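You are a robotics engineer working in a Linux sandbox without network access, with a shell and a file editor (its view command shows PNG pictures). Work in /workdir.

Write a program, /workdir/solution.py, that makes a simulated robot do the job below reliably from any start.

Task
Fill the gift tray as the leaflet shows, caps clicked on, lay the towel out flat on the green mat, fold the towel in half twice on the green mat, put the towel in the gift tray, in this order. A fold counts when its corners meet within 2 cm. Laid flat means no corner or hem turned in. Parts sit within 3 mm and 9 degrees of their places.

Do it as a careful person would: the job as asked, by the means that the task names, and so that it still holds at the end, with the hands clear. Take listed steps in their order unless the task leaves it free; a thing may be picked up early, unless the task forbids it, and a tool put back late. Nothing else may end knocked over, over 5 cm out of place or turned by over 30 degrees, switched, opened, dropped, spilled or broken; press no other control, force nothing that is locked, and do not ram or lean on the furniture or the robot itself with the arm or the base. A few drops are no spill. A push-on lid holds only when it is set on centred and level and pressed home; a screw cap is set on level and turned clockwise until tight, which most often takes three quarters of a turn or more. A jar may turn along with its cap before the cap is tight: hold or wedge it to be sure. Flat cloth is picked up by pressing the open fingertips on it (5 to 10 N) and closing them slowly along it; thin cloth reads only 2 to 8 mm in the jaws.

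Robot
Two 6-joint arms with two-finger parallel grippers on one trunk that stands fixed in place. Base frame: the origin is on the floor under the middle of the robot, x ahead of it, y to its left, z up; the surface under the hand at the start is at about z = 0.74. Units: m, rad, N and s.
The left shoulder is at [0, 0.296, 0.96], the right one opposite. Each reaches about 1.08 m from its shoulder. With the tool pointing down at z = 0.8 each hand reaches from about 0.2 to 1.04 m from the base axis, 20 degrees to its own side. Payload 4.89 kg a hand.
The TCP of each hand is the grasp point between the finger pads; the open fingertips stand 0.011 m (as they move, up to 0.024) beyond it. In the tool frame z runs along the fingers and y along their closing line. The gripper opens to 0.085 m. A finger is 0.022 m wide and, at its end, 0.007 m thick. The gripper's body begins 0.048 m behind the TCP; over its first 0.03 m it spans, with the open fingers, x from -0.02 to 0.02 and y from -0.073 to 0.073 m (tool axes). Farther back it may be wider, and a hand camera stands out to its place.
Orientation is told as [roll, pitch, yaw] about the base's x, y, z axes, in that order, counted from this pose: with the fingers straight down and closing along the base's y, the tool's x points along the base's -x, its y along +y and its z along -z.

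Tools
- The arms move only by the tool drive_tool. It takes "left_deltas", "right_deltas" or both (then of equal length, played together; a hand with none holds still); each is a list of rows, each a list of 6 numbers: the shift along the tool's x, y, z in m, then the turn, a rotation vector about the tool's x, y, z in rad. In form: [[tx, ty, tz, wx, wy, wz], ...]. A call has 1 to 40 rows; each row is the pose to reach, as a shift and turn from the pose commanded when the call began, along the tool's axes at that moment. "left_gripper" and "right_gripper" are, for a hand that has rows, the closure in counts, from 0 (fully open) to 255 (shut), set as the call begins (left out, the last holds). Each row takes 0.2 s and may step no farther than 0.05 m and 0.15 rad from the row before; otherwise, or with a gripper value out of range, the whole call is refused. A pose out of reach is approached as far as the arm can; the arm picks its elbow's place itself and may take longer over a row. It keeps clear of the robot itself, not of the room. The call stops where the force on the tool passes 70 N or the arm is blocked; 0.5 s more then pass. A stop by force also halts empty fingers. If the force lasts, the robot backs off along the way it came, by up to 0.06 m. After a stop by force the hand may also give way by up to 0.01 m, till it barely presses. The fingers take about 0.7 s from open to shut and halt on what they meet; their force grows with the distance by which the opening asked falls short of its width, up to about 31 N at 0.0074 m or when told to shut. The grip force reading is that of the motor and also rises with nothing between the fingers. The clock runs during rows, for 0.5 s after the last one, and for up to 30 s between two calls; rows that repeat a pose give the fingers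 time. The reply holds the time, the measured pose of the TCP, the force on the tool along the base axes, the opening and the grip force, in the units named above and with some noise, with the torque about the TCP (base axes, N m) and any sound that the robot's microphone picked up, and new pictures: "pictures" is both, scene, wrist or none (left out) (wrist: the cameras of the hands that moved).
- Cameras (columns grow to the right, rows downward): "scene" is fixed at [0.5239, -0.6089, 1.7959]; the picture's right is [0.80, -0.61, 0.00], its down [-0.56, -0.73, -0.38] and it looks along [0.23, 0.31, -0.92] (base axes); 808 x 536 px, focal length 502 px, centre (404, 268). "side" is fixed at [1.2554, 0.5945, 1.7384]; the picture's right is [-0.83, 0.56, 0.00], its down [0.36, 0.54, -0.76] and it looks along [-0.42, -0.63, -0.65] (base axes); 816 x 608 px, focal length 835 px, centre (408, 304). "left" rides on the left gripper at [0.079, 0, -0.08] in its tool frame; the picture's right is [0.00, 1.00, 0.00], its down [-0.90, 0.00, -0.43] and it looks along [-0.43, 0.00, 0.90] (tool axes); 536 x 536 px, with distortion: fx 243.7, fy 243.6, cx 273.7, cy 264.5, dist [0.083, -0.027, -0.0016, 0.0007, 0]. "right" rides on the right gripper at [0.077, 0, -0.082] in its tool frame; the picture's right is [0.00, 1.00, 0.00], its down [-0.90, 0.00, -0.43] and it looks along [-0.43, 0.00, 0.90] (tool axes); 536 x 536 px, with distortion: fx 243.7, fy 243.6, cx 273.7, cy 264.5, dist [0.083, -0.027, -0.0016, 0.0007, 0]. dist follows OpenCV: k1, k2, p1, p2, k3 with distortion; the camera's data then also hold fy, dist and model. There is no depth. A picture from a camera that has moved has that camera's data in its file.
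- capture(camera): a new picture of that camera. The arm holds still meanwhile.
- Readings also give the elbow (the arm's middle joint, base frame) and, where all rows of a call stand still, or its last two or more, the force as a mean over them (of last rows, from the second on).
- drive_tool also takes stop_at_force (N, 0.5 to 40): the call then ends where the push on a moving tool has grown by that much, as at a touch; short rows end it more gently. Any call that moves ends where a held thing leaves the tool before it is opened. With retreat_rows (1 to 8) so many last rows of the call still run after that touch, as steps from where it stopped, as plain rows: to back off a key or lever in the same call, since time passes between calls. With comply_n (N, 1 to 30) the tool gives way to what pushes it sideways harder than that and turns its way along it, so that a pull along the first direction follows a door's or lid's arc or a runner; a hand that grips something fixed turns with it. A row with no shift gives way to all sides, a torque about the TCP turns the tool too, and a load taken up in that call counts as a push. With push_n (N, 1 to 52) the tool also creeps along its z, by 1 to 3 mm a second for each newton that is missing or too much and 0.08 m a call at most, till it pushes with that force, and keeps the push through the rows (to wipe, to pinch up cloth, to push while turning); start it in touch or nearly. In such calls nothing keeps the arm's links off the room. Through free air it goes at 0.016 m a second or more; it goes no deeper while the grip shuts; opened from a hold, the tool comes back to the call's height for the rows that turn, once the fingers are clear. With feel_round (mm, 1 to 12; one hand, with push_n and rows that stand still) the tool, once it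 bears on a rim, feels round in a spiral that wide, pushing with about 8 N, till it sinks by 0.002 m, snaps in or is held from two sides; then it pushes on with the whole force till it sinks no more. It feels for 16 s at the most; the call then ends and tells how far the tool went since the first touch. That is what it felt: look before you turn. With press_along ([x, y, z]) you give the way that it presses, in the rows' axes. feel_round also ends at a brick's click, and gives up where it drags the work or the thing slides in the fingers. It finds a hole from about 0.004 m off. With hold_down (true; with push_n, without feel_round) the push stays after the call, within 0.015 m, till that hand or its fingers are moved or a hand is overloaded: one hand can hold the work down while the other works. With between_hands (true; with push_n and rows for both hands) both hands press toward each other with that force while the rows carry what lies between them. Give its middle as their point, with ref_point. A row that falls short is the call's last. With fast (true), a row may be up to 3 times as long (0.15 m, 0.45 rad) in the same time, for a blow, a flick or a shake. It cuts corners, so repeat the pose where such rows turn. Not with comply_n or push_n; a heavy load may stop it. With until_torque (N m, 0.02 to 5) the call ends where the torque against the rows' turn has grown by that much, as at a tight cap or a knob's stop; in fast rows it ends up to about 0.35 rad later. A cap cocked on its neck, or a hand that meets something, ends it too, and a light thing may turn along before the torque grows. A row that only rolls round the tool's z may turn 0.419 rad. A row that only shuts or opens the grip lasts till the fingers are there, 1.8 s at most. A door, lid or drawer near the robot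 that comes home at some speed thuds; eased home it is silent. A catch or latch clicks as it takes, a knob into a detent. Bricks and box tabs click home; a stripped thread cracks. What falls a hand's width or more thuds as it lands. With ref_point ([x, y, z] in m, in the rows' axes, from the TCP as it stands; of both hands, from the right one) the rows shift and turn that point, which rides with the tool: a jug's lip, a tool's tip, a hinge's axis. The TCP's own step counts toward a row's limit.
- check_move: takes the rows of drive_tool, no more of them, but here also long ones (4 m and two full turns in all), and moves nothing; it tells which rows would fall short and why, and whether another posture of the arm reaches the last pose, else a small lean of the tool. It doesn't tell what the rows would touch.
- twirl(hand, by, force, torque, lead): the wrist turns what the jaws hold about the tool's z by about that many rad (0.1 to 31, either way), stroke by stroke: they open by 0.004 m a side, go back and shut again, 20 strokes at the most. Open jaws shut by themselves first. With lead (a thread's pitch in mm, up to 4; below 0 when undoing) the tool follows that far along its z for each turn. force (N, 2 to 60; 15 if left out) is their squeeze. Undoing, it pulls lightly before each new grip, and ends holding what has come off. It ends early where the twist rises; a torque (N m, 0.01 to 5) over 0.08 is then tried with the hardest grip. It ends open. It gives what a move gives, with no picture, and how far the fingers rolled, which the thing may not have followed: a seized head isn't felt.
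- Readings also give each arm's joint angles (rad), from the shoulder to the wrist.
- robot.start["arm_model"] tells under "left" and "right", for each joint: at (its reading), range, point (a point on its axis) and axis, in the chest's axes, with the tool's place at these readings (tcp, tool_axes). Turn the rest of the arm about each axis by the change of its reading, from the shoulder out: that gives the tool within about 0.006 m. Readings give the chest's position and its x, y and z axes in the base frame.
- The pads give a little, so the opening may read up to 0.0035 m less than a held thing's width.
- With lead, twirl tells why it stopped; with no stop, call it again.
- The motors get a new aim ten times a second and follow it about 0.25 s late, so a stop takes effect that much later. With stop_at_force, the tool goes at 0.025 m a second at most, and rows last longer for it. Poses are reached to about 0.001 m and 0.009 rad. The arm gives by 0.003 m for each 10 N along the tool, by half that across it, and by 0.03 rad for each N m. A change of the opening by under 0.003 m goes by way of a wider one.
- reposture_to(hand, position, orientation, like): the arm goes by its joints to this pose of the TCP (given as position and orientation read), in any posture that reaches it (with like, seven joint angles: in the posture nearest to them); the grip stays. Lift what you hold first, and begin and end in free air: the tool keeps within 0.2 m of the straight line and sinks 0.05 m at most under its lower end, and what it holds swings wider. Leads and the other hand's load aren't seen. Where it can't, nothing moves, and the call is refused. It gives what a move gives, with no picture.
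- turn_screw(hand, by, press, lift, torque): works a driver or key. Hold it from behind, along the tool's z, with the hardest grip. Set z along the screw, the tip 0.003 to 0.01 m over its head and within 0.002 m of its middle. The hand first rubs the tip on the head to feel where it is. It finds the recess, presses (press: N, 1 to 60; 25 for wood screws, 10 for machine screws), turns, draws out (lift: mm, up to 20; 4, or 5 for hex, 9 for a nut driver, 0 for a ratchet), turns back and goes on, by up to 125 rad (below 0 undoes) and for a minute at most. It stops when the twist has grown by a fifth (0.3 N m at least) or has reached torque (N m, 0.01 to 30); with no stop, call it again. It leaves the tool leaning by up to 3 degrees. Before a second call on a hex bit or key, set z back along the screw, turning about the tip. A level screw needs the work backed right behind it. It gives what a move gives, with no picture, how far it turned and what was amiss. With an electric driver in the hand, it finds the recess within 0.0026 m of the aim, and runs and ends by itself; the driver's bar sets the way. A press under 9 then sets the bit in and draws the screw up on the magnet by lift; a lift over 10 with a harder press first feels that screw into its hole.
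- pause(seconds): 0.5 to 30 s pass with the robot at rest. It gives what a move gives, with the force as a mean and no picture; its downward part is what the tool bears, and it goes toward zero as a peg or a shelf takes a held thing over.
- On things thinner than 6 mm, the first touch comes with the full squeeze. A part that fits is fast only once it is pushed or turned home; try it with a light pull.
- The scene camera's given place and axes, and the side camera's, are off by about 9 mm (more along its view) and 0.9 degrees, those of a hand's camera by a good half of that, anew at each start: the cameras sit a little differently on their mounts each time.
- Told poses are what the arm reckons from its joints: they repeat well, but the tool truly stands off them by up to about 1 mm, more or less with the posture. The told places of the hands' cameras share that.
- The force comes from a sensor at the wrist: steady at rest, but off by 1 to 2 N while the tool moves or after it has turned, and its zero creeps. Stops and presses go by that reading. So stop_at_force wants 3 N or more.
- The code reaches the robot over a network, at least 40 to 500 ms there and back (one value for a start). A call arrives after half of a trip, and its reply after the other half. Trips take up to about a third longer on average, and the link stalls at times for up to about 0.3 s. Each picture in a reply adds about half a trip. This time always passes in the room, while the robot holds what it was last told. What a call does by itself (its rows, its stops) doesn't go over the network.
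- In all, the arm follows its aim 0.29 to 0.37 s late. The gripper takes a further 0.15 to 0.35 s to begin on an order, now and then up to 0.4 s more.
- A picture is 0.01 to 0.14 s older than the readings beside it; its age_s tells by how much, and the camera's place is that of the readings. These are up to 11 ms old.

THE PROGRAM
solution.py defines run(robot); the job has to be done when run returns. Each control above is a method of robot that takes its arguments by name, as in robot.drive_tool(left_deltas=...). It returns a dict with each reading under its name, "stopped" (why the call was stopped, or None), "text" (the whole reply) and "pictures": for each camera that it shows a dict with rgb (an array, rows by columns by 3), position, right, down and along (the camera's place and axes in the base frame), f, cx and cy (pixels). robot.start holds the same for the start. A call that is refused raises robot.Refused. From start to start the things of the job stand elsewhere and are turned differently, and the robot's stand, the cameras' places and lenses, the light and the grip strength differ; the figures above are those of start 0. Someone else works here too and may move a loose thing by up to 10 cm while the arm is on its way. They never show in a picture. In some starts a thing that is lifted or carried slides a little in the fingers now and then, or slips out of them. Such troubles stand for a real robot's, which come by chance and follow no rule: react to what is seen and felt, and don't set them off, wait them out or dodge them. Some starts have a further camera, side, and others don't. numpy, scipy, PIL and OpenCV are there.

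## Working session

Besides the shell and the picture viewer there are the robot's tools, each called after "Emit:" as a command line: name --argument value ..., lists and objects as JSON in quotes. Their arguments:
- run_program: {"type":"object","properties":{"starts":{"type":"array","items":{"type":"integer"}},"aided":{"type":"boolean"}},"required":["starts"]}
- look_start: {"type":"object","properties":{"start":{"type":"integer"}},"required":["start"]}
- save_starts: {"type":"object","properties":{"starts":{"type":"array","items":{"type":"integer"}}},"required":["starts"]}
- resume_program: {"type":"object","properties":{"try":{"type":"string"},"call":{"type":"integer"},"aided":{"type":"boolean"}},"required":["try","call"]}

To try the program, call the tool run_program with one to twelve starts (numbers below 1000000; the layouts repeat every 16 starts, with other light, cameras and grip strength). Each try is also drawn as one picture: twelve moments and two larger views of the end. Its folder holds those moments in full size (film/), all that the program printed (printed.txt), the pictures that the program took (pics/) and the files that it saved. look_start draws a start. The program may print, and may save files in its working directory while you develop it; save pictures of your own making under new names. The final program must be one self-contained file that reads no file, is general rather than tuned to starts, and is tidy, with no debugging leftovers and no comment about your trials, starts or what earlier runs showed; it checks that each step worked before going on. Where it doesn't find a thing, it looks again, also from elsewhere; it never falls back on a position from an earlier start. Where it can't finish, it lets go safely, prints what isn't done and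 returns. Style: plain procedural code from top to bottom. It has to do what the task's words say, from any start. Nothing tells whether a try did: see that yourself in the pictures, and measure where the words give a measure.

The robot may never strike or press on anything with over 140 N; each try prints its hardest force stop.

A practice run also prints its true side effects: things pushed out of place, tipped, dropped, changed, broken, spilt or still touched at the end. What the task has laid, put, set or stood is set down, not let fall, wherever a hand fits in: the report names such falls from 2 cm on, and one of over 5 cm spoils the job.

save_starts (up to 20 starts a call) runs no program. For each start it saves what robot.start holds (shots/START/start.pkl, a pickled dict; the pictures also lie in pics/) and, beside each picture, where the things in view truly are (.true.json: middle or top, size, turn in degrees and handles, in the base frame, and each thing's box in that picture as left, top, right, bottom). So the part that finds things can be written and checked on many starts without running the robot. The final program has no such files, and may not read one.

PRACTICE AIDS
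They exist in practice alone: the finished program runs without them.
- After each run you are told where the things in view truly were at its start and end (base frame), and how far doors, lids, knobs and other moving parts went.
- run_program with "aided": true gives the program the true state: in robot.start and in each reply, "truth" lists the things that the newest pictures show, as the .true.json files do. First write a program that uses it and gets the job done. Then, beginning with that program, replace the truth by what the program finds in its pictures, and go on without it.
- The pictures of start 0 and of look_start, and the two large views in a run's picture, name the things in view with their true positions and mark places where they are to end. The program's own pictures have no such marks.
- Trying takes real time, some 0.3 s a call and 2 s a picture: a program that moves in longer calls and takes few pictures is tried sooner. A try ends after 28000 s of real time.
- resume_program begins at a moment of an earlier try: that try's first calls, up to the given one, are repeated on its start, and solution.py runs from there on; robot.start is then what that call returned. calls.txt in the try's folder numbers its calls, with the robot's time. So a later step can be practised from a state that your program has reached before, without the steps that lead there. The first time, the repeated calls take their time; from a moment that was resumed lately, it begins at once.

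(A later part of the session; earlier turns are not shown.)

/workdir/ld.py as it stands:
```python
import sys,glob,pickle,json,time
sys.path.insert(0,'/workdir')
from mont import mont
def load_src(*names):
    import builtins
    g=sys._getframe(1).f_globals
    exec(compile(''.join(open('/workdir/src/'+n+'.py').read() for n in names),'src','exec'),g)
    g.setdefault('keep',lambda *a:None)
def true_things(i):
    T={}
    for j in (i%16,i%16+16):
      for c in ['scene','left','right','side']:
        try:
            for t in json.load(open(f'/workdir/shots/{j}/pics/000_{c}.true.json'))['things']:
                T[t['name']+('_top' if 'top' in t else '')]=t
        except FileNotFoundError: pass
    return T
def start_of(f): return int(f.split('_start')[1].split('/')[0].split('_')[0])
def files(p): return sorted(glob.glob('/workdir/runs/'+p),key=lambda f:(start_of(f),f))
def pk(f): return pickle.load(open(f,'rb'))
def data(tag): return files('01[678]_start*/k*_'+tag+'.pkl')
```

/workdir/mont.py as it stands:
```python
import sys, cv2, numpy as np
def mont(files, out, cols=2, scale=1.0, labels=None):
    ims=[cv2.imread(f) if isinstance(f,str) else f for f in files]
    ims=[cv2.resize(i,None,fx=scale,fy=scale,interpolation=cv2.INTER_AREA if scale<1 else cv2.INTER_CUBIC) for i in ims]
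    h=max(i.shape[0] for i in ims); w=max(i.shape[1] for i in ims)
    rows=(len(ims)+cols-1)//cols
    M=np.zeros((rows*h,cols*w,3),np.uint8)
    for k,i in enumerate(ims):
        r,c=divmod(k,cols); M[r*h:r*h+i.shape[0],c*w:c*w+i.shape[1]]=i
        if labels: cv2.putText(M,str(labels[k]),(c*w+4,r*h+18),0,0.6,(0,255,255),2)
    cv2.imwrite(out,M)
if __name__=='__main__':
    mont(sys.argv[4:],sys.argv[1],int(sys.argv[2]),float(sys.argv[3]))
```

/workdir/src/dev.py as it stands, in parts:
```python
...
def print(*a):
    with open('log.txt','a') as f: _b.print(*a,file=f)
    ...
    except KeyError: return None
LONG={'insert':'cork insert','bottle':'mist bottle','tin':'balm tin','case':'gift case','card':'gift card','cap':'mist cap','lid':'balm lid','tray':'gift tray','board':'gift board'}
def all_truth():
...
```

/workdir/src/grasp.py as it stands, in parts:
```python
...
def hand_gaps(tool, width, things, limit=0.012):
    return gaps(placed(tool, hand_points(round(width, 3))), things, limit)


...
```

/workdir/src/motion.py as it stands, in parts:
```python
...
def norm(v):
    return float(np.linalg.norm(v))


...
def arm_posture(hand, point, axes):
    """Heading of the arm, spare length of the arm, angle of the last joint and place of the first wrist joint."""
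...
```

```bash
cd /workdir; cat src/camera.py; ls runs | tail -25; ls runs/050_start3 runs/050_start0 | grep -v png | head -80
```

```text
# ---------------------------------------------------------------- cameras

def make_view(picture, hand=None):
    """A picture with its camera; a hand camera is corrected by the measured error of its mount."""
    axes = np.column_stack([picture["right"], picture["down"], picture["along"]]).astype(float)
    u, _, vt = np.linalg.svd(axes)
    view = {"rgb": np.asarray(picture["rgb"]), "hand": hand,
            "told": (np.array(picture["position"], float), u @ vt),
            "focal": vec(picture["f"], picture.get("fy", picture["f"])), "centre": vec(picture["cx"], picture["cy"]),
            "dist": np.array(picture.get("dist", np.zeros(5)), float)}
    if hand:
        view["tool"], view["opening"] = measured(hand), opening(hand)
    return mounted(view, state.get("mount", {}).get(hand, np.zeros(6)))


def mounted(view, error):
    place, axes = view["told"]
    return dict(view, place=place + axes @ error[:3], axes=axes @ turn(error[3:6]))


def project(view, points):
    local = (np.asarray(points, float) - view["place"]) @ view["axes"]
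    depth = np.maximum(local[..., 2], 1e-3)
    x, y = np.clip(local[..., 0] / depth, -1.6, 1.6), np.clip(local[..., 1] / depth, -1.6, 1.6)
    k1, k2, p1, p2, k3 = view["dist"]
    r2 = x * x + y * y
    capped = np.minimum(r2, 2.6)
    radial = 1 + capped * (k1 + capped * (k2 + capped * k3))
    bent = np.stack([x * radial + 2 * p1 * x * y + p2 * (r2 + 2 * x * x),
                     y * radial + p1 * (r2 + 2 * y * y) + 2 * p2 * x * y], axis=-1)
    return bent * view["focal"] + view["centre"]


def rays(view, pixels):
    matrix = np.array([[view["focal"][0], 0, view["centre"][0]], [0, view["focal"][1], view["centre"][1]], [0, 0, 1]])
    flat = cv2.undistortPointsIter(np.asarray(pixels, float).reshape(-1, 1, 2), matrix, view["dist"], None, None,
                                   (cv2.TERM_CRITERIA_COUNT, 20, 0)).reshape(-1, 2)
    directions = np.column_stack([flat, np.ones(len(flat))]) @ view["axes"].T
    return directions / np.linalg.norm(directions, axis=1, keepdims=True)


def on_plane(view, pixels, z):
    directions = rays(view, pixels)
    return view["place"] + directions * ((z - view["place"][2]) / directions[:, 2])[:, None]


def sample(image, pixels):
    """Bilinear lookup of a two-dimensional array of pixel places."""
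    pixels = pixels.astype(np.float32)
    return cv2.remap(image, pixels[..., 0], pixels[..., 1], cv2.INTER_LINEAR, borderMode=cv2.BORDER_CONSTANT)


def plan_grid(middle, half_x, half_y, z, cell):
    """Points of a level grid; rows run along x and columns along y."""
    x, y = np.meshgrid(np.arange(-half_x, half_x, cell), np.arange(-half_y, half_y, cell), indexing="ij")
    return np.stack([x + middle[0], y + middle[1], np.full_like(x, z)], axis=-1)


def look(camera):
    reply = state["robot"].capture(camera=camera)
    state["reply"]["truth"] = reply.get("truth")
    return make_view(reply["pictures"][camera], camera if camera in HANDS else None)


def look_from(hand, point, axes, **options):
    reply = move(hand, point, axes, rest=2, pictures="wrist", **options)
    return make_view(reply["pictures"][hand], hand)


def viewpoint(hand, target, distance, yaw, lean=0.0):
    """A tool pose whose camera has the target in the part of its picture that the fingers leave free."""
    axes = hand_axes(yaw, lean)
    for _ in range(3):
        sight = axes @ unit([-0.1, 0.0, 1.0])
        point = target - sight * distance - axes @ CAMERA_PLACE
        axes = stretched_to(hand, point, axes)
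    return point, axes


def gripper_boxes(width):
    """The gripper as boxes (lowest corner, highest corner) in tool axes, for a given opening."""
    inner, tip = width / 2, tip_length(width)
    knuckle = 0.06 + 0.013 * width / 0.085
    boxes = [((-0.02, -0.04, -0.08), (0.02, 0.04, -0.048)), ((-0.04, -0.04, -0.15), (0.04, 0.04, -0.072))]
    finger = [((-0.011, inner, tip - 0.038), (0.011, inner + 0.0075, tip)),
              ((-0.008, inner, tip - 0.038), (0.008, inner + 0.014, tip - 0.02)),
              ((-0.014, inner, tip - 0.054), (0.014, inner + 0.031, tip - 0.038)),
              ((-0.02, min(inner, 0.02), -0.08), (0.02, (inner + 0.031 + knuckle) / 2, tip - 0.05)),
              ((-0.014, 0.02, -0.1), (0.014, knuckle, -0.048))]
    for low, high in finger:
        boxes += [(low, high), ((low[0], -high[1], low[2]), (high[0], -low[1], high[2]))]
    return [(np.array(low), np.array(high)) for low, high in boxes]


def box_points(low, high, spacing):
    grids = [np.linspace(a, b, int((b - a) / spacing) + 2) for a, b in zip(low, high)]
    points = np.stack(np.meshgrid(*grids, indexing="ij"), axis=-1).reshape(-1, 3)
    return points[((points == low) | (points == high)).any(axis=1)]


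def free_pixels(view, margin=5):
    """Where the picture shows the room and not the camera's own gripper."""
    free = np.ones(view["rgb"].shape[:2], np.uint8)
    if view["hand"]:
        point, axes = view["tool"]
        for low, high in gripper_boxes(view["opening"]):
            points = box_points(low, high, 0.01) @ axes.T + point
            points = points[(points - view["place"]) @ view["axes"][:, 2] > 0.01]
            cv2.fillConvexPoly(free, cv2.convexHull(project(view, points).round().astype(np.int32)), 0)
    free[:2], free[-2:], free[:, :2], free[:, -2:] = 0, 0, 0, 0
    return cv2.erode(free, cv2.getStructuringElement(cv2.MORPH_ELLIPSE, (2 * margin + 1, 2 * margin + 1)))


def colour_ratios(rgb, blur=1.0):
    """Logarithms of red over green and of blue over green, which shade leaves as they are."""
    logs = np.log(cv2.GaussianBlur(rgb.astype(np.float32), (0, 0), blur) + 6)
    return logs[..., 0] - logs[..., 1], logs[..., 2] - logs[..., 1]


def largest_patch(mask):
    count, labels, stats, _ = cv2.connectedComponentsWithStats(mask.astype(np.uint8), connectivity=4)
    return labels == 1 + np.argmax(stats[1:, cv2.CC_STAT_AREA]) if count > 1 else np.zeros(mask.shape, bool)


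def find_edges(view, image, free, points, tangents, reach, signed=False):
    """Seek the clearest step in the image across each piece of a model edge.

    Returns the pixels found, the normals that were searched along and the strength of each step.
    With signed, only steps down toward the right of the tangent, as seen from above, count.
    """
    pixels = project(view, points)
    along = project(view, points + tangents * 0.001) - pixels
    along /= np.linalg.norm(along, axis=1, keepdims=True) + 1e-9
    normals = np.column_stack([-along[:, 1], along[:, 0]])
    offsets = np.arange(-reach - 1, reach + 1.01, 0.5)
    line = pixels[:, None] + normals[:, None] * offsets[None, :, None]
    profile = sum(sample(image, line + along[:, None] * side) for side in (-1.5, 0.0, 1.5)) / 3
    profile = profile.reshape(len(points), len(offsets), -1)
    step = profile[:, :-4] - profile[:, 4:]
    step = step[..., 0] if signed else np.linalg.norm(step, axis=2)
    offsets = offsets[2:-2]
    best = np.argmax(step * (1 - 0.3 * (offsets / reach) ** 2), axis=1)
    inner = np.clip(best, 1, len(offsets) - 2)
    before, peak, after = (step[np.arange(len(points)), inner + k] for k in (-1, 0, 1))
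    fine = 0.25 * (after - before) / np.maximum(2 * peak - before - after, 1e-6)
    usable = (best == inner) & (np.abs(fine) < 0.75) & sample(free, line).all(axis=1)
    found = pixels + normals * (offsets[inner] + np.clip(fine, -0.75, 0.75))[:, None]
    return found, normals, np.where(usable, peak, 0.0)


def outline(corners, spacing, trim=0.0):
    """Points and tangents along a closed polygon, leaving out a stretch at each corner."""
    points, tangents = [], []
    for a, b in zip(corners, np.roll(corners, -1, axis=0)):
        steps = np.linspace(trim, norm(b - a) - trim, max(2, int(norm(b - a) / spacing)))
        points += [a + unit(b - a) * s for s in steps]
        tangents += [unit(b - a)] * len(steps)
    return np.array(points), np.array(tangents)


def rectangle(middle, half_x, half_y, yaw=0.0):
    """Corners, counter-clockwise from above."""
    return np.array([middle + heading(yaw) * half_x * i + heading(yaw + math.pi / 2) * half_y * j
                     for i, j in ((1, 1), (-1, 1), (-1, -1), (1, -1))])


# ---------------------------------------------------------------- the mat, and the cameras' mounts measured on it

def park(hand):
    return move(hand, vec(0.42, 0.42 if hand == "left" else -0.6, 1.06), hand_axes())


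def on_mat(x, y, z=TABLE):
    middle, yaw = state["mat"]
    return at_height(middle + turn(UP * yaw) @ vec(x, y, 0), z)


def rough_mat(view):
    """Middle and yaw of the green mat in one picture, or None."""
    grid = plan_grid((0.8, 0.0), 0.45, 0.7, TABLE, 0.004)
    red, blue = colour_ratios(view["rgb"])
    green = ((red < -0.17) & (blue < -0.15)).astype(np.uint8) * free_pixels(view)
    patch = largest_patch(cv2.morphologyEx(sample(green, project(view, grid)), cv2.MORPH_OPEN, np.ones((3, 3))))
    if patch.sum() < 2000:
        return None
    middle, sides, angle = cv2.minAreaRect(grid[patch][:, :2].astype(np.float32))
    if np.abs(np.sort(sides) - MAT_SIZE).max() > 0.05:
        return None
    return vec(*middle, TABLE), wrap(math.radians(angle), math.pi / 2)


def fit_mount(views, middle, yaw):
    """Fit the error of a camera's mount, and the mat, to the mat's edges in that camera's pictures."""
    images = [cv2.GaussianBlur(v["rgb"].astype(np.float32), (0, 0), 0.8) @ np.float32([-0.5, 1, -0.5]) for v in views]
    frees = [free_pixels(v, 22) for v in views]
    square, sides = outline(rectangle(np.zeros(3), 1.0, 1.0), 0.025, 0.03)

    def border(x):
        axes = turn(UP * x[9])
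        return (square * vec(x[10], x[11], 0) / 2) @ axes.T + x[6:9], sides @ axes.T

    def errors(x):
        points = border(x)[0]
        misses = [np.sum((project(mounted(v, x), points[good]) - found) * normals, axis=1)
                  for v, (good, found, normals) in zip(views, edges)]
        return np.concatenate(misses + [(x - guess) / spread])

    guess = np.r_[np.zeros(6), middle, yaw, MAT_SIZE]
    spread = np.r_[[0.01] * 3, [0.02] * 3, 0.05, 0.05, 0.0005, 0.1, 0.002, 0.002]
    x = guess
    for reach in (36, 16, 7, 3, 3):
        edges = []
        for view, image, free in zip(views, images, frees):
            found, normals, strength = find_edges(mounted(view, x), image, free, *border(x), reach, signed=True)
            good = strength > 5
            edges.append((good, found[good], normals[good]))
        fit = optimize.least_squares(errors, x, x_scale=spread, loss="soft_l1", f_scale=reach / 10)
        x = fit.x
    return x, float(np.median(np.abs(fit.fun))), len(fit.fun)


def calibrate(hand):
    """Measure how the hand's camera sits on its mount, by looking at the mat from several sides."""
    middle, yaw = state["mat"]
    side = 1.0 if hand == "left" else -1.0
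    corner = middle + turn(UP * yaw) @ (vec(-MAT_SIZE[0], side * MAT_SIZE[1], 0) / 2)
    between = (middle + corner) / 2
    plan = [(between, 0.42, 0.0, 0.0), (between, 0.36, 1.3, -0.25), (corner, 0.2, 2.2, 0.0), (corner, 0.22, 0.9, 0.4),
            (corner, 0.2, 0.0, -0.35), (corner, 0.22, -0.9, 0.4), (corner, 0.2, -2.2, 0.0), (between, 0.36, -1.3, -0.25)]
    views = [look_from(hand, *viewpoint(hand, target, distance, angle - 0.3 * side, lean), grip=0)
             for target, distance, angle, lean in plan]
    x, miss, count = fit_mount(views, middle, yaw)
    print("calib", hand, "[" + " ".join("%.4f" % a for a in x) + "]", miss, count)
    if miss > 0.8 or count < 200:
        return False
    state["mount"][hand] = x[:6]
    state["mat"] = at_height(x[6:9], TABLE), x[9]
    return True
044_start12
044_start14
044_start15
044_start22
044_start25
044_start27
044_start29
044_start4
044_start5
044_start7
045_start7
046_start7
047_start2
048_start2
049_start3
050_start0
050_start1
050_start10
050_start12
050_start13
050_start3
050_start4
050_start6
050_start7
050_start8
runs/050_start0:
calls.txt
film
k001_survey.pkl
k002_locate_insert.pkl
k003_hand_insert.pkl
k004_placed_insert.pkl
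k005_change_insert.pkl
k006_fallen_insert.pkl
k007_fallen_insert.pkl
k008_fallen_insert.pkl
k009_fallen_insert.pkl
k010_locate_insert.pkl
k011_hand_insert.pkl
k012_hand_insert.pkl
k013_placed_insert.pkl
k014_locate_tin.pkl
k015_hand_tin.pkl
k016_placed_tin.pkl
k017_change_tin.pkl
k018_fallen_tin.pkl
k019_fallen_tin.pkl
k020_fallen_tin.pkl
k021_fallen_tin.pkl
k022_locate_tin.pkl
k023_placed_tin.pkl
k024_locate_tin.pkl
k025_hand_tin.pkl
k026_hand_tin.pkl
k027_placed_tin.pkl
k028_locate_tin.pkl
k029_placed_tin.pkl
k030_locate_tin.pkl
k031_placed_tin.pkl
k032_survey.pkl
k033_locate_tin.pkl
k034_survey.pkl
k035_survey.pkl
k036_survey.pkl
k037_survey.pkl
k038_locate_card.pkl
k039_hand_card.pkl
k040_placed_card.pkl
k041_change_card.pkl
k042_fallen_card.pkl
k043_fallen_card.pkl
k044_fallen_card.pkl
k045_locate_card.pkl
k046_placed_card.pkl
k047_locate_card.pkl
k048_change_card.pkl
k049_fallen_card.pkl
k050_fallen_card.pkl
k051_fallen_card.pkl
k052_fallen_card.pkl
k053_locate_card.pkl
k054_placed_card.pkl
k055_survey.pkl
k056_locate_card.pkl
k057_placed_card.pkl
k058_locate_card.pkl
k059_change_card.pkl
k060_fallen_card.pkl
k061_fallen_card.pkl
k062_fallen_card.pkl
k063_fallen_card.pkl
k064_locate_card.pkl
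k065_placed_card.pkl
k066_survey.pkl
k067_locate_card.pkl
k068_survey.pkl
k069_locate_card.pkl
k070_placed_card.pkl
k071_locate_card.pkl
k072_change_card.pkl
k073_fallen_card.pkl
k074_fallen_card.pkl
k075_fallen_card.pkl
k076_fallen_card.pkl
k077_locate_card.pkl
```

```bash
cd /workdir; head -c 3500 runs/050_start3/log.txt; echo ....; grep -h "search" runs/050_start0/log.txt | head -12;  grep -h "search" runs/050_start13/log.txt | head -12
```

```text
drops {'insert': [(0.7483479023115052, 0)], 'lid': [(0.444045490965266, 0)], 'cap': [(0.5816141382024015, 1.0)], 'card': [(0.6810073300561299, 0)], 'case': [(0.3300136491816743, 0)]}
calib right [-0.0075 -0.0008 0.0020 0.0008 0.0009 0.0006 0.7758 -0.0892 0.7391 -0.0005 0.3500 0.4700] 0.0817045156075458 1185
   search tray true [0.785, -0.445, 0.752] y -90.0 t 0 err [ 0.7  0.5 -0.7] yaw 0.0 tilt 0.0 [0.79, 0.73, 0.66]
   search board true [0.785, -0.65, 0.75] y -180.0 t 0 err [ -1.5 178.2  -4.6] yaw -0.0 tilt 0.0 [0.49, 0.48, 0.48]
   search insert true [0.807, -0.712, 0.767] y -178.0 t 0 err [  1.1   0.3 -10.5] yaw -178.7 tilt 0.0 [0.3, 0.3, 0.3]
   search bottle true [0.599, -0.689, 0.78] y -178.0 t 0 err [ 0.9  0.8 -0.7] yaw 154.9 tilt 0.0 [0.62, 0.62, 0.62]
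   search card true [0.637, -0.685, 0.777] y -180.0 t 0 err [  1.7   4.  -11. ] yaw 1.7 tilt 0.0 [0.49, 0.48, 0.49]
   search case true [0.953, -0.647, 0.76] y 152.0 t 0 err [  6.6   1.1 -10.9] yaw 61.5 tilt 0.0 [0.24, 0.46, 0.48]
   search lid true [0.771, -0.827, 0.746] y -163.0 t 0 err [-0.   1.1 -0.6] yaw 132.4 tilt 0.0 [0.7, 0.7, 0.7]
   search cap true [0.631, -0.764, 0.751] y 67.0 t 0 err [1.1 1.1 0.1] yaw -137.9 tilt 0.0 [0.65, 0.65, 0.36]
   search tin true [0.794, -0.605, 0.767] y -1.0 t 0 err [  0.3   2.3 -11. ] yaw 42.9 tilt 0.0 [0.37, 0.26, 0.34]
   search insert true [0.807, -0.712, 0.767] y -178.0 t 0 err [  1.1   0.3 -10.5] yaw -178.7 tilt 0.0 [0.3, 0.29, 0.3]
===== insert
   seat tray true [0.785, -0.445, 0.752] y -90.0 t 0 err [ 0.8  1.1 -0.8] yaw -0.0 tilt 0.0 0.82
   search tray true [0.785, -0.445, 0.752] y -90.0 t 0 err [ 0.8  0.5 -0.7] yaw 0.1 tilt 0.0 [0.77, 0.71, 0.65]
   search board true [0.785, -0.65, 0.75] y -180.0 t 0 err [ -1.5 178.2  -4.6] yaw -0.0 tilt 0.0 [0.51, 0.51, 0.5]
   search insert true [0.807, -0.712, 0.767] y -178.0 t 0 err [  1.    0.2 -10.6] yaw -178.7 tilt 0.0 [0.3, 0.3, 0.3]
   search bottle true [0.599, -0.689, 0.78] y -178.0 t 0 err [ 1.   0.8 -0.6] yaw -136.6 tilt 0.0 [0.63, 0.63, 0.63]
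   search card true [0.637, -0.685, 0.777] y -180.0 t 0 err [  1.7   0.6 -11. ] yaw 1.2 tilt 0.0 [0.5, 0.47, 0.47]
   search case true [0.953, -0.647, 0.76] y 152.0 t 0 err [  6.8   1.5 -10.9] yaw 151.5 tilt 0.0 [0.24, 0.5, 0.52]
   search lid true [0.771, -0.827, 0.746] y -163.0 t 0 err [ 0.   1.  -0.4] yaw 162.9 tilt 0.0 [0.71, 0.71, 0.71]
   search cap true [0.631, -0.764, 0.751] y 67.0 t 0 err [1.1 1.1 0.2] yaw -117.2 tilt 0.0 [0.65, 0.65, 0.66]
   search tin true [0.794, -0.605, 0.767] y -1.0 t 0 err [  0.3   2.3 -10.9] yaw 158.4 tilt 0.0 [0.38, 0.39, 0.25]
   search insert true [0.807, -0.712, 0.767] y -178.0 t 0 err [  0.9   0.1 -10.6] yaw -178.7 tilt 0.0 [0.3, 0.29, 0.3]
   search tray true [0.785, -0.445, 0.752] y -90.0 t 0 err [ 0.6  0.5 -0.5] yaw 0.0 tilt 0.0 [0.78, 0.72, 0.67]
   search board true [0.785, -0.65, 0.75] y -180.0 t 0 err [ -1.5 178.   -4.7] yaw 0.1 tilt 0.0 [0.51, 0.41, 0.34]
   search insert true [0.807, -0.712, 0.767] y -178.0 t 0 err [  0.9   0.1 -10.4] yaw -178.6 tilt 0.0 [0.31, 0.31, 0.31]
   search bottle true [0.599, -0.689, 0.78] y -178.0 t 0 err [ 1.1  1.  -0.7] yaw -136.4 tilt 0.0 [0.59, 0.59, 0.59]
   search card true [0.637, -0.685, 0.777] y -180.0 t 0 err [-22.2  56.6 -10.9] yaw -179.9 tilt 0.0 [0.44, 0.44, 0.46]
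   search case true [0.953, -0.647, 0.76] y 152.0 t 0 err [  6.7   1.4 -10.9] yaw 151.6 tilt 0.0 [0.24, 0.5, 0.47]
   search lid true [0.771, -0.827, 0.746] y -163.0 t 0 err [ 0.   1.1 -0.4] yaw -92.8....
   search tray true [0.785, -0.395, 0.752] y -90.0 t 0 err [-0.4 -0.7 -1.1] yaw 0.1 tilt 0.0 [0.7, 0.68, 0.53]
   search board true [0.799, -0.595, 0.75] y -176.0 t 0 err [-0.8 -0.6 -5. ] yaw 3.5 tilt 0.0 [0.5, 0.46, 0.4]
   search insert true [0.847, -0.646, 0.767] y 107.0 t 0 err [-0.9 -0.1 -0.8] yaw 107.4 tilt 0.0 [0.7, 0.69, 0.7]
   search bottle true [0.756, -0.546, 0.791] y 159.0 t 0 err [ 0.  -0.5 -0.5] yaw -155.7 tilt 0.0 [0.56, 0.56, 0.22]
   search card true [0.654, -0.639, 0.777] y -176.0 t 0 err [-0.4 -1.1 -0.1] yaw 3.8 tilt 0.0 [0.51, 0.51, 0.43]
   search case true [1.01, -0.596, 0.749] y -92.0 t 0 err [-0.7 -0.3 -0.4] yaw -92.1 tilt 0.0 [0.66, 0.59, 0.59]
   search lid true [0.684, -0.562, 0.757] y 59.0 t 0 err [-0.5 -1.1 -0.6] yaw -118.8 tilt 0.0 [0.59, 0.59, 0.59]
   search cap true [0.584, -0.561, 0.751] y -78.0 t 0 err [ 0.1 -0.9 -0. ] yaw 111.9 tilt 0.0 [0.56, 0.55, 0.24]
   search tin true [0.651, -0.702, 0.756] y 46.0 t 0 err [-0.1 -0.3 -0.1] yaw -138.3 tilt 0.0 [0.45, 0.25, 0.2]
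   search tray true [0.785, -0.393, 0.752] y -90.0 t 0 err [-0.5 -1.1 -0.9] yaw 0.4 tilt 0.0 [0.6, 0.58, 0.53]
   search board true [0.799, -0.595, 0.75] y -176.0 t 0 err [-1.  -0.6 -4.9] yaw 3.6 tilt 0.0 [0.54, 0.54, 0.54]
   search bottle true [0.776, -0.585, 0.764] y -140.0 t 90 err [-19.9  39.4  27. ] yaw -134.6 tilt 0.0 [0.07]
   search tray true [0.785, -0.445, 0.752] y -90.0 t 0 err [-1.6  0.6 -0. ] yaw 0.1 tilt 0.0 [0.76, 0.7, 0.64]
   search board true [0.769, -0.654, 0.75] y 178.0 t 0 err [-1.2  1.  -5.2] yaw -2.3 tilt 0.0 [0.57, 0.48, 0.58]
   search insert true [0.942, -0.686, 0.767] y 3.0 t 7 err [-1.5  1.4 -1.1] yaw 3.2 tilt 6.6 [0.81, 0.81, 0.81]
   search bottle true [0.752, -0.677, 0.791] y -134.0 t 0 err [-0.9  0.4 -0.3] yaw 172.2 tilt 0.0 [0.65, 0.27, 0.16]
   search card true [0.62, -0.683, 0.777] y 178.0 t 0 err [-0.3  3.8 -8.4] yaw -3.3 tilt 19.9 [0.59, 0.65, 0.64]
   search case true [0.694, -0.602, 0.76] y -19.0 t 0 err [-1.3  1.  -0.1] yaw -19.0 tilt 0.0 [0.6, 0.61, 0.53]
   search lid true [0.781, -0.605, 0.757] y 81.0 t 0 err [-0.7  0.3 -0.5] yaw -54.1 tilt 0.0 [0.62, 0.62, 0.62]
   search cap true [0.648, -0.77, 0.751] y -24.0 t 0 err [-0.4  0.6  0.2] yaw -128.2 tilt 0.0 [0.61, 0.61, 0.35]
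   search tin true [0.804, -0.752, 0.756] y 9.0 t 0 err [-0.5  0.6 -0.3] yaw -103.4 tilt 0.0 [0.48, 0.31, 0.27]
   search tray true [0.785, -0.445, 0.752] y -90.0 t 0 err [-1.4  0.7  0.1] yaw 0.2 tilt 0.0 [0.64, 0.6, 0.62]
   search board true [0.769, -0.654, 0.75] y 178.0 t 0 err [-0.4  1.2 -5.4] yaw -2.2 tilt 0.0 [0.56, 0.55, 0.43]
   search bottle true [0.775, -0.714, 0.764] y -166.0 t 90 err [-96.3 129.2  27. ] yaw -80.6 tilt 0.0 [0.13, 0.1, 0.11]
```

```bash
cd /workdir; cat > ch.py <<'E'
import sys
from ld import *
import numpy as np
for s in sys.argv[2:]:
    last={}
    print('start',s)
    for f in files(f'{sys.argv[1]}_start{s}/k*.pkl'):
        d=pk(f); T=[x for x in d if isinstance(x,dict) and 'gift tray' in x]
        if not T: continue
        T=T[0]; out=[]
        for n,t in T.items():
            if 'tilt' not in t or n=='towel': continue
            if n in last and (np.linalg.norm(np.subtract(t['centre'],last[n]['centre']))>0.004 or abs(t['tilt']-last[n]['tilt'])>5):
                cur=f.split('_')[-1][:-4]
                if not n.endswith(cur): out.append(f"{n} {last[n]['centre']}->{t['centre']} t{t['tilt']}")
            last[n]=t
        if out: print('  ',f.split('/')[-1],'; '.join(out))
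E
python ch.py 050 0 13 7 12 8 | cut -c1-260 | head -70; grep -n "go_to stopped" runs/050_start*/log.txt | cut -c1-250 | head -20
```

```text
start 0
   k003_hand_insert.pkl folded pyjama top [1.15, -0.769, 0.761]->[1.16, -0.762, 0.782] t0
   k004_placed_insert.pkl mist bottle [0.756, -0.546, 0.791]->[0.753, -0.557, 0.791] t0; folded pyjama top [1.16, -0.762, 0.782]->[1.15, -0.769, 0.761] t0
   k018_fallen_tin.pkl folded pyjama top [1.15, -0.769, 0.761]->[1.16, -0.762, 0.782] t0
   k019_fallen_tin.pkl folded pyjama top [1.16, -0.762, 0.782]->[1.15, -0.769, 0.761] t0
   k020_fallen_tin.pkl mist bottle [0.753, -0.557, 0.791]->[0.776, -0.585, 0.764] t90
   k027_placed_tin.pkl folded pyjama top [1.15, -0.769, 0.761]->[1.16, -0.762, 0.782] t0
   k028_locate_tin.pkl folded pyjama top [1.16, -0.762, 0.782]->[1.15, -0.769, 0.761] t0
   k030_locate_tin.pkl folded pyjama top [1.15, -0.769, 0.761]->[1.16, -0.762, 0.782] t0
   k031_placed_tin.pkl folded pyjama top [1.16, -0.762, 0.782]->[1.15, -0.769, 0.761] t0
   k033_locate_tin.pkl folded pyjama top [1.15, -0.769, 0.761]->[1.16, -0.762, 0.782] t0
   k034_survey.pkl folded pyjama top [1.16, -0.762, 0.782]->[1.15, -0.769, 0.761] t0
   k039_hand_card.pkl balm lid [0.684, -0.562, 0.757]->[0.698, -0.62, 0.757] t0
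   k045_locate_card.pkl folded pyjama top [1.15, -0.769, 0.761]->[1.16, -0.762, 0.782] t0
   k049_fallen_card.pkl folded pyjama top [1.16, -0.762, 0.782]->[1.15, -0.769, 0.761] t0
   k052_fallen_card.pkl folded pyjama top [1.15, -0.769, 0.761]->[1.16, -0.762, 0.782] t0
   k055_survey.pkl folded pyjama top [1.16, -0.762, 0.782]->[1.15, -0.769, 0.761] t0
   k085_placed_case.pkl folded pyjama top [1.15, -0.769, 0.761]->[1.16, -0.762, 0.782] t0
   k087_fallen_case.pkl folded pyjama top [1.16, -0.762, 0.782]->[1.15, -0.769, 0.761] t0
   k093_placed_case.pkl folded pyjama top [1.15, -0.769, 0.761]->[1.16, -0.762, 0.782] t0
   k096_fallen_case.pkl folded pyjama top [1.16, -0.762, 0.782]->[1.15, -0.769, 0.761] t0
   k098_fallen_case.pkl folded pyjama top [1.15, -0.769, 0.761]->[1.16, -0.762, 0.782] t0
   k099_fallen_case.pkl folded pyjama top [1.16, -0.762, 0.782]->[1.15, -0.769, 0.761] t0
   k103_placed_case.pkl folded pyjama top [1.15, -0.769, 0.761]->[1.16, -0.762, 0.782] t0
start 13
   k003_hand_insert.pkl folded pyjama top [1.15, -0.914, 0.761]->[1.157, -0.911, 0.782] t0
   k006_fallen_insert.pkl folded pyjama top [1.157, -0.911, 0.782]->[1.15, -0.914, 0.761] t0
   k007_fallen_insert.pkl folded pyjama top [1.15, -0.914, 0.761]->[1.157, -0.911, 0.782] t0
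   k008_fallen_insert.pkl folded pyjama top [1.157, -0.911, 0.782]->[1.15, -0.914, 0.761] t0
   k015_hand_tin.pkl folded pyjama top [1.15, -0.914, 0.761]->[1.157, -0.911, 0.782] t0
   k018_fallen_tin.pkl folded pyjama top [1.157, -0.911, 0.782]->[1.15, -0.914, 0.761] t0
   k019_fallen_tin.pkl mist bottle [0.752, -0.677, 0.791]->[0.775, -0.713, 0.764] t90
   k021_fallen_tin.pkl folded pyjama top [1.15, -0.914, 0.761]->[1.157, -0.911, 0.782] t0
   k022_locate_tin.pkl folded pyjama top [1.157, -0.911, 0.782]->[1.15, -0.914, 0.761] t0
   k023_placed_tin.pkl folded pyjama top [1.15, -0.914, 0.761]->[1.157, -0.911, 0.782] t0
   k026_survey.pkl folded pyjama top [1.157, -0.911, 0.782]->[1.15, -0.914, 0.761] t0
   k028_hand_tin.pkl mist bottle [0.775, -0.714, 0.764]->[0.775, -0.707, 0.764] t90; folded pyjama top [1.15, -0.914, 0.761]->[1.157, -0.911, 0.782] t0
   k031_survey.pkl folded pyjama top [1.157, -0.911, 0.782]->[1.15, -0.914, 0.761] t0
   k045_placed_lid.pkl cork insert [0.921, -0.444, 0.762]->[0.918, -0.44, 0.762] t0; balm tin [0.921, -0.456, 0.782]->[0.918, -0.451, 0.782] t0; gift tray [0.785, -0.445, 0.752]->[0.783, -0.441, 0.752] t0
   k048_hand_lid.pkl balm tin [0.918, -0.451, 0.782]->[0.916, -0.452, 0.798] t7
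   k049_placed_lid.pkl cork insert [0.918, -0.44, 0.762]->[0.919, -0.436, 0.762] t0; balm tin [0.916, -0.452, 0.798]->[0.919, -0.448, 0.782] t0
   k053_hand_lid.pkl balm tin [0.919, -0.448, 0.782]->[0.916, -0.45, 0.797] t12
   k054_survey.pkl cork insert [0.919, -0.436, 0.762]->[0.913, -0.445, 0.762] t0; balm tin [0.916, -0.45, 0.797]->[0.915, -0.456, 0.788] t32; balm lid [0.918, -0.447, 0.813]->[0.921, -0.449, 0.802] t32; gift tray [0.783, -0.438, 0.752]->[0.778, -0.442, 0.752] 
   k085_survey.pkl gift case [0.694, -0.602, 0.76]->[0.733, -0.444, 0.763] t90
start 7
   k003_hand_insert.pkl folded pyjama top [1.148, -0.758, 0.761]->[1.156, -0.756, 0.782] t0
   k004_placed_insert.pkl folded pyjama top [1.156, -0.756, 0.782]->[1.148, -0.758, 0.761] t0
   k026_hand_insert.pkl gift tray [0.788, -0.446, 0.752]->[0.792, -0.444, 0.752] t0
   k033_placed_insert.pkl gift tray [0.791, -0.448, 0.752]->[0.794, -0.442, 0.752] t0
start 12
   k007_hand_tin.pkl folded pyjama top [1.162, -0.835, 0.761]->[1.171, -0.827, 0.782] t0
   k009_locate_bottle.pkl folded pyjama top [1.171, -0.827, 0.782]->[1.162, -0.835, 0.761] t0
   k028_hand_bottle.pkl cork insert [0.92, -0.445, 0.762]->[0.949, -0.443, 0.762] t0; balm tin [0.848, -0.456, 0.762]->[0.877, -0.459, 0.762] t0; gift tray [0.784, -0.445, 0.752]->[0.812, -0.451, 0.752] t0
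   k031_survey.pkl mist bottle [0.921, -0.509, 0.807]->[0.726, -0.444, 0.759] t90
   k035_hand_bottle.pkl cork insert [0.955, -0.446, 0.762]->[0.985, -0.443, 0.762] t0; balm tin [0.883, -0.46, 0.762]->[0.913, -0.462, 0.762] t0; gift tray [0.817, -0.453, 0.752]->[0.848, -0.457, 0.752] t0; gift leaflet [1.085, -0.305, 0.873]->[1.101, -0.298, 
   k037_hand_bottle.pkl balm tin [0.913, -0.462, 0.762]->[0.918, -0.462, 0.762] t0; gift tray [0.848, -0.457, 0.752]->[0.853, -0.458, 0.752] t0
   k038_survey.pkl mist bottle [0.957, -0.51, 0.806]->[0.726, -0.444, 0.759] t90
   k042_hand_bottle.pkl cork insert [0.989, -0.444, 0.762]->[1.019, -0.438, 0.762] t0; balm tin [0.918, -0.462, 0.762]->[0.947, -0.458, 0.762] t0; gift tray [0.853, -0.458, 0.752]->[0.882, -0.455, 0.752] t0; gift leaflet [1.105, -0.297, 0.873]->[1.13, -0.288, 
   k044_survey.pkl mist bottle [0.994, -0.506, 0.807]->[0.73, -0.444, 0.772] t69
start 8
   k004_placed_insert.pkl folded pyjama top [1.203, -0.83, 0.761]->[1.212, -0.821, 0.782] t0
   k006_fallen_insert.pkl folded pyjama top [1.212, -0.821, 0.782]->[1.203, -0.83, 0.761] t0
   k013_placed_insert.pkl folded pyjama top [1.203, -0.83, 0.761]->[1.212, -0.821, 0.782] t0
   k014_locate_tin.pkl folded pyjama top [1.212, -0.821, 0.782]->[1.203, -0.83, 0.761] t0
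   k042_hand_bottle.pkl cork insert [0.92, -0.444, 0.762]->[0.951, -0.443, 0.762] t0; balm tin [0.92, -0.455, 0.782]->[0.951, -0.454, 0.782] t0; gift tray [0.785, -0.445, 0.752]->[0.813, -0.45, 0.752] t0; gift leaflet [1.071, -0.322, 0.873]->[1.078, -0.321, 0.
   k043_survey.pkl mist bottle [0.92, -0.506, 0.808]->[0.72, -0.44, 0.759] t90; folded pyjama top [1.212, -0.821, 0.782]->[1.203, -0.83, 0.761] t0
   k056_locate_lid.pkl folded pyjama top [1.203, -0.83, 0.761]->[1.212, -0.821, 0.782] t0
   k058_placed_lid.pkl folded pyjama top [1.212, -0.821, 0.782]->[1.203, -0.83, 0.761] t0
   k064_placed_lid.pkl folded pyjama top [1.203, -0.83, 0.761]->[1.212, -0.821, 0.782] t0
   k065_survey.pkl folded pyjama top [1.212, -0.821, 0.782]->[1.203, -0.83, 0.761] t0
runs/050_start10/log.txt:187:[go_to stopped] t=864.3 real=1504 stop=stopped in row 8 (right hand): the arm was blocked (forearm on something outside); the com | r [0.9242, -0.8274, 0.8705] o=0.0851 F=[-4.5, -9.0, 7.9] {'the right forearm leant on som
runs/050_start10/log.txt:212:[go_to stopped] t=1007.7 real=1817 stop=stopped in row 8 (right hand): the arm was blocked (forearm on something outside); the com | r [0.9007, -0.847, 0.8735] o=0.0851 F=[-1.5, -1.2, 1.6] {'the right forearm leant on som
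runs/050_start10/log.txt:263:[go_to stopped] t=1260.8 real=2460 stop=stopped in row 8 (right hand): the arm was blocked (forearm on something outside); the com | r [0.9138, -0.8566, 0.8641] o=0.0851 F=[-1.7, -4.1, 2.6] {'the right forearm leant on so
runs/050_start13/log.txt:59:[go_to stopped] t=349.4 real=598 stop=stopped in row 19 (right hand): the arm was blocked (forearm on something outside); the co | r [1.0208, -0.838, 0.8734] o=0.0848 F=[-1.7, 0.3, -3.7] {'the right forearm leant on someth
runs/050_start7/log.txt:28:[go_to stopped] t=167.0 real=311 stop=stopped in row 18 (right hand): the arm was blocked (forearm on something outside); the co | r [0.8892, -0.6365, 0.8761] o=0.0852 F=[1.4, -0.5, -0.2] {'the right forearm leant on someth
```

```bash
cd /workdir; sed -n '22,30p' runs/050_start7/log.txt | cut -c1-700; sed -n '59p' runs/050_start13/log.txt | cut -c1-900; cat runs/050_start7/printed.txt | tail -20 | cut -c1-600; sed -n '1,3p' runs/050_start7/calls.txt | cut -c1-300; cat > t30.py <<'E'
from ld import *
load_src('motion','camera','shapes','find','grasp')
for f in ['050_start7/k007*','050_start7/k006*','050_start0/k019*','050_start0/k020*','050_start13/k018*','050_start13/k019*']:
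    for g in files(f):
        d=pk(g); print(g[-40:], d[3].round(3) if len(d)>3 else '')
        for v in d[0]:
            p,r=v['tool']; a=arm_posture('right',p,r)
            print('   ',p.round(3),r[:,2].round(2),'roll %.2f spare %.3f'%(a[2],a[1]),a[3].round(2),'gaps',dict((n,round(x,3)) for n,x in zip(['-']+list(d[2]),hand_gaps(v['tool'],0.085,d[2],0.06)) if x<0.06))
E
python t30.py
```

```text
DROPPED insert 0.9 0
SLIP dev drop
   seat tray true [0.785, -0.445, 0.752] y -90.0 t 0 err [ 0.2  0.8 -0.3] yaw -0.1 tilt 0.0 0.63
   in place? insert true [0.907, -0.446, 0.77] y -91.0 t 18 err [12.3  1.6 -9.2] yaw -90.7 tilt 2.7 0.23 0.23 [-2.4 -0.1 -0.8]
   spots [[0.923, -0.389, 0.74], [0.977, -0.679, 0.74], [0.923, -0.477, 0.74], [0.863, -0.663, 0.74]]
   fallen insert true [0.907, -0.446, 0.77] y -91.0 t 18 err [-1.1  0.4 -0.5] yaw -91.2 tilt 16.9 [0.53, 0.54, 0.3]
[go_to stopped] t=167.0 real=311 stop=stopped in row 18 (right hand): the arm was blocked (forearm on something outside); the co | r [0.8892, -0.6365, 0.8761] o=0.0852 F=[1.4, -0.5, -0.2] {'the right forearm leant on something, up to 67 N': '', 'hardest press of base, trunk or arm so far': '67 N', 'stops so far': 1} 
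   fallen insert true [0.907, -0.446, 0.77] y -91.0 t 18 err [ 100.7 -292.   -13.9] yaw 89.8 tilt 0.0 [0.2, 0.19, 0.17]
   fallen insert true [0.907, -0.446, 0.77] y -91.0 t 18 err [-1.   0.1 -0.6] yaw -91.0 tilt 17.1 [0.51, 0.4, 0.5]
[go_to stopped] t=349.4 real=598 stop=stopped in row 19 (right hand): the arm was blocked (forearm on something outside); the co | r [1.0208, -0.838, 0.8734] o=0.0848 F=[-1.7, 0.3, -3.7] {'the right forearm leant on something, up to 74 N': '', 'hardest press of base, trunk or arm so far': '71 N', 'stops so far': 1} 
1 1.5 s drive_tool
2 4.5 s drive_tool
3 4.6 s capture
r/runs/050_start7/k007_fallen_insert.pkl [ 0.977 -0.679  0.74 ]
    [ 0.889 -0.636  0.876] [ 0.83 -0.37 -0.42] roll 1.10 spare 0.227 [ 0.6  -0.65  0.89] gaps {'insert': np.float64(0.04)}
    [ 0.876 -0.741  0.835] [ 0. -0. -1.] roll 1.05 spare 0.042 [ 0.72 -0.81  1.08] gaps {'insert': np.float64(0.042)}
    [ 0.982 -0.564  0.878] [ 0.41 -0.12 -0.9 ] roll -0.29 spare 0.082 [ 0.76 -0.64  1.05] gaps {'leaflet': np.float64(0.038)}
    [ 0.966 -0.744  0.848] [ 0.63 -0.33 -0.7 ] roll -0.48 spare 0.107 [ 0.69 -0.75  0.95] gaps {'insert': np.float64(0.034)}
r/runs/050_start7/k006_fallen_insert.pkl [ 0.923 -0.389  0.74 ]
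    [ 0.964 -0.434  0.916] [ 0.35 -0.06 -0.93] roll 1.41 spare 0.087 [ 0.77 -0.54  1.11] gaps {'leaflet': np.float64(0.041)}
    [ 0.823 -0.452  0.834] [ 0.  0. -1.] roll 1.35 spare 0.155 [ 0.7  -0.56  1.08] gaps {}
    [ 0.968 -0.29   0.845] [ 0.2  -0.   -0.98] roll -0.01 spare 0.049 [ 0.82 -0.42  1.06] gaps {'leaflet': np.float64(0.039)}
    [ 0.969 -0.487  0.852] [ 0.16 -0.03 -0.99] roll -0.22 spare 0.044 [ 0.81 -0.59  1.08] gaps {'leaflet': np.float64(0.036)}
kdir/runs/050_start0/k019_fallen_tin.pkl [ 0.893 -0.318  0.74 ]
    [ 0.953 -0.369  0.93 ] [ 0.28 -0.03 -0.96] roll 1.48 spare 0.075 [ 0.78 -0.49  1.13] gaps {'leaflet': np.float64(0.045)}
    [ 0.793 -0.381  0.864] [-0. -0. -1.] roll 1.44 spare 0.178 [ 0.68 -0.5   1.11] gaps {}
    [ 0.945 -0.22   0.871] [ 0.12  0.01 -0.99] roll 0.08 spare 0.035 [ 0.83 -0.36  1.1 ] gaps {'leaflet': np.float64(0.052)}
    [ 0.952 -0.418  0.867] [ 0.04 -0.01 -1.  ] roll -0.15 spare 0.030 [ 0.82 -0.53  1.1 ] gaps {'leaflet': np.float64(0.036), 'tin': np.float64(0.053)}
kdir/runs/050_start0/k020_fallen_tin.pkl [ 1.067 -0.778  0.74 ]
    [ 1.034 -0.765  0.832] [ 0.82 -0.42 -0.4 ] roll 1.10 spare 0.045 [ 0.74 -0.77  0.84] gaps {'board': np.float64(0.054)}
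    [ 0.934 -0.819  0.835] [ 0.39 -0.25 -0.89] roll 1.00 spare 0.065 [ 0.69 -0.82  1.  ] gaps {}
    [ 0.985 -0.626  0.85 ] [ 0.86 -0.32 -0.4 ] roll -0.36 spare 0.133 [ 0.69 -0.66  0.86] gaps {'board': np.float64(0.036), 'insert': np.float64(0.059)}
    [ 1.023 -0.818  0.836] [ 0.8  -0.45 -0.4 ] roll -0.52 spare 0.037 [ 0.73 -0.81  0.84] gaps {}
dir/runs/050_start13/k018_fallen_tin.pkl [ 0.803 -0.722  0.74 ]
    [ 0.894 -0.78   0.841] [ 0.1  -0.06 -0.99] roll 1.02 spare 0.038 [ 0.72 -0.83  1.07] gaps {}
    [ 0.702 -0.784  0.839] [-0.  0. -1.] roll 0.88 spare 0.178 [ 0.54 -0.82  1.08] gaps {}
    [ 0.865 -0.622  0.839] [-0.01  0.   -1.  ] roll -0.40 spare 0.086 [ 0.72 -0.71  1.08] gaps {'insert': np.float64(0.052)}
    [ 0.861 -0.821  0.84 ] [ 0.03 -0.02 -1.  ] roll -0.61 spare 0.030 [ 0.7  -0.87  1.08] gaps {}
dir/runs/050_start13/k019_fallen_tin.pkl [ 1.073 -0.874  0.74 ]
    [ 1.021 -0.838  0.873] [ 0.79 -0.48 -0.39] roll 1.03 spare 0.035 [ 0.73 -0.82  0.88] gaps {}
    [ 0.912 -0.89   0.822] [ 0.64 -0.47 -0.61] roll 0.93 spare 0.103 [ 0.63 -0.85  0.89] gaps {'board': np.float64(0.056)}
    [ 0.996 -0.711  0.857] [ 0.83 -0.39 -0.39] roll -0.43 spare 0.101 [ 0.7  -0.72  0.86] gaps {'board': np.float64(0.044)}
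    [ 1.    -0.888  0.835] [ 0.76 -0.51 -0.41] roll -0.59 spare 0.028 [ 0.71 -0.85  0.84] gaps {}
```

```bash
cd /workdir; cat t5.py; ls runs/0*/k*_survey.pkl | sed 's/\/k.*//' | sort | uniq -c | awk '{printf "%s ",$2}' | sed 's/runs\///g'; python - <<'E'
from ld import *
import numpy as np
for i in range(16):
    T=true_things(i); b=T['gift board']; t=T['gift tray']
    print(i,np.round(np.subtract(b['centre'],t['centre']),3),b['yaw'],t['centre'],end=' | ')
E
```

```text
import os; os.environ['OMP_NUM_THREADS']='1'; os.environ['OPENBLAS_NUM_THREADS']='1'
from vis import *
cv2.setNumThreads(1)
k=int(sys.argv[1]); ims=[]
for f in data('survey')[k::2]:
    vs,mat,mount,T,sc=pk(f); state['mat']=mat
    things={}; t0=time.time(); line=''
    for n in SHAPES:
        p=search(n,vs,things)
        sc=[round(x[1],2) for x in state['dev_fits']]
        if p is None: line+=f' {n} NONE{sc}'; continue
        things[n]=p
        if LONG[n] not in T: continue
        p0=true_pose(T,n); e=norm(middle_of(n,p)-middle_of(n,p0))*1000
        ey=0 if n in ROUND else math.degrees(wrap(bearing(p[1][:,0])-bearing(p0[1][:,0]),math.pi if n in('card','board') else 2*math.pi))
        et=math.degrees(tilt_of(p))-T[LONG[n]]['tilt']
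        bad=e>2.5 or abs(ey)>3 or abs(et)>3
        line+=f' {n} {max(sc)}'+(f'!(e{e:.1f} y{ey:.0f} t{et:.0f} {sc})' if bad else '')
    print(start_of(f),f'{time.time()-t0:.0f}s',line,flush=True)
008_start0 008_start18 008_start27 008_start4 016_start4 017_start0 017_start1 017_start2 017_start24 017_start25 017_start26 017_start27 017_start28 017_start3 017_start5 017_start6 017_start7 018_start29 018_start30 018_start31 019_start3 020_start0 020_start1 020_start10 020_start11 020_start13 020_start14 020_start2 020_start24 020_start31 020_start4 020_start5 020_start9 049_start3 050_start0 050_start1 050_start10 050_start12 050_start13 050_start3 050_start4 050_start6 050_start7 050_start8 0 [ 0.014 -0.2   -0.002] -176.0 [0.785, -0.395, 0.752] | 1 [ 0.    -0.205 -0.002] -180.0 [0.785, -0.445, 0.752] | 2 [ 0.    -0.205 -0.002] -180.0 [0.785, -0.445, 0.752] | Traceback (most recent call last):
  File "<stdin>", line 4, in <module>
KeyError: 'gift board'
```

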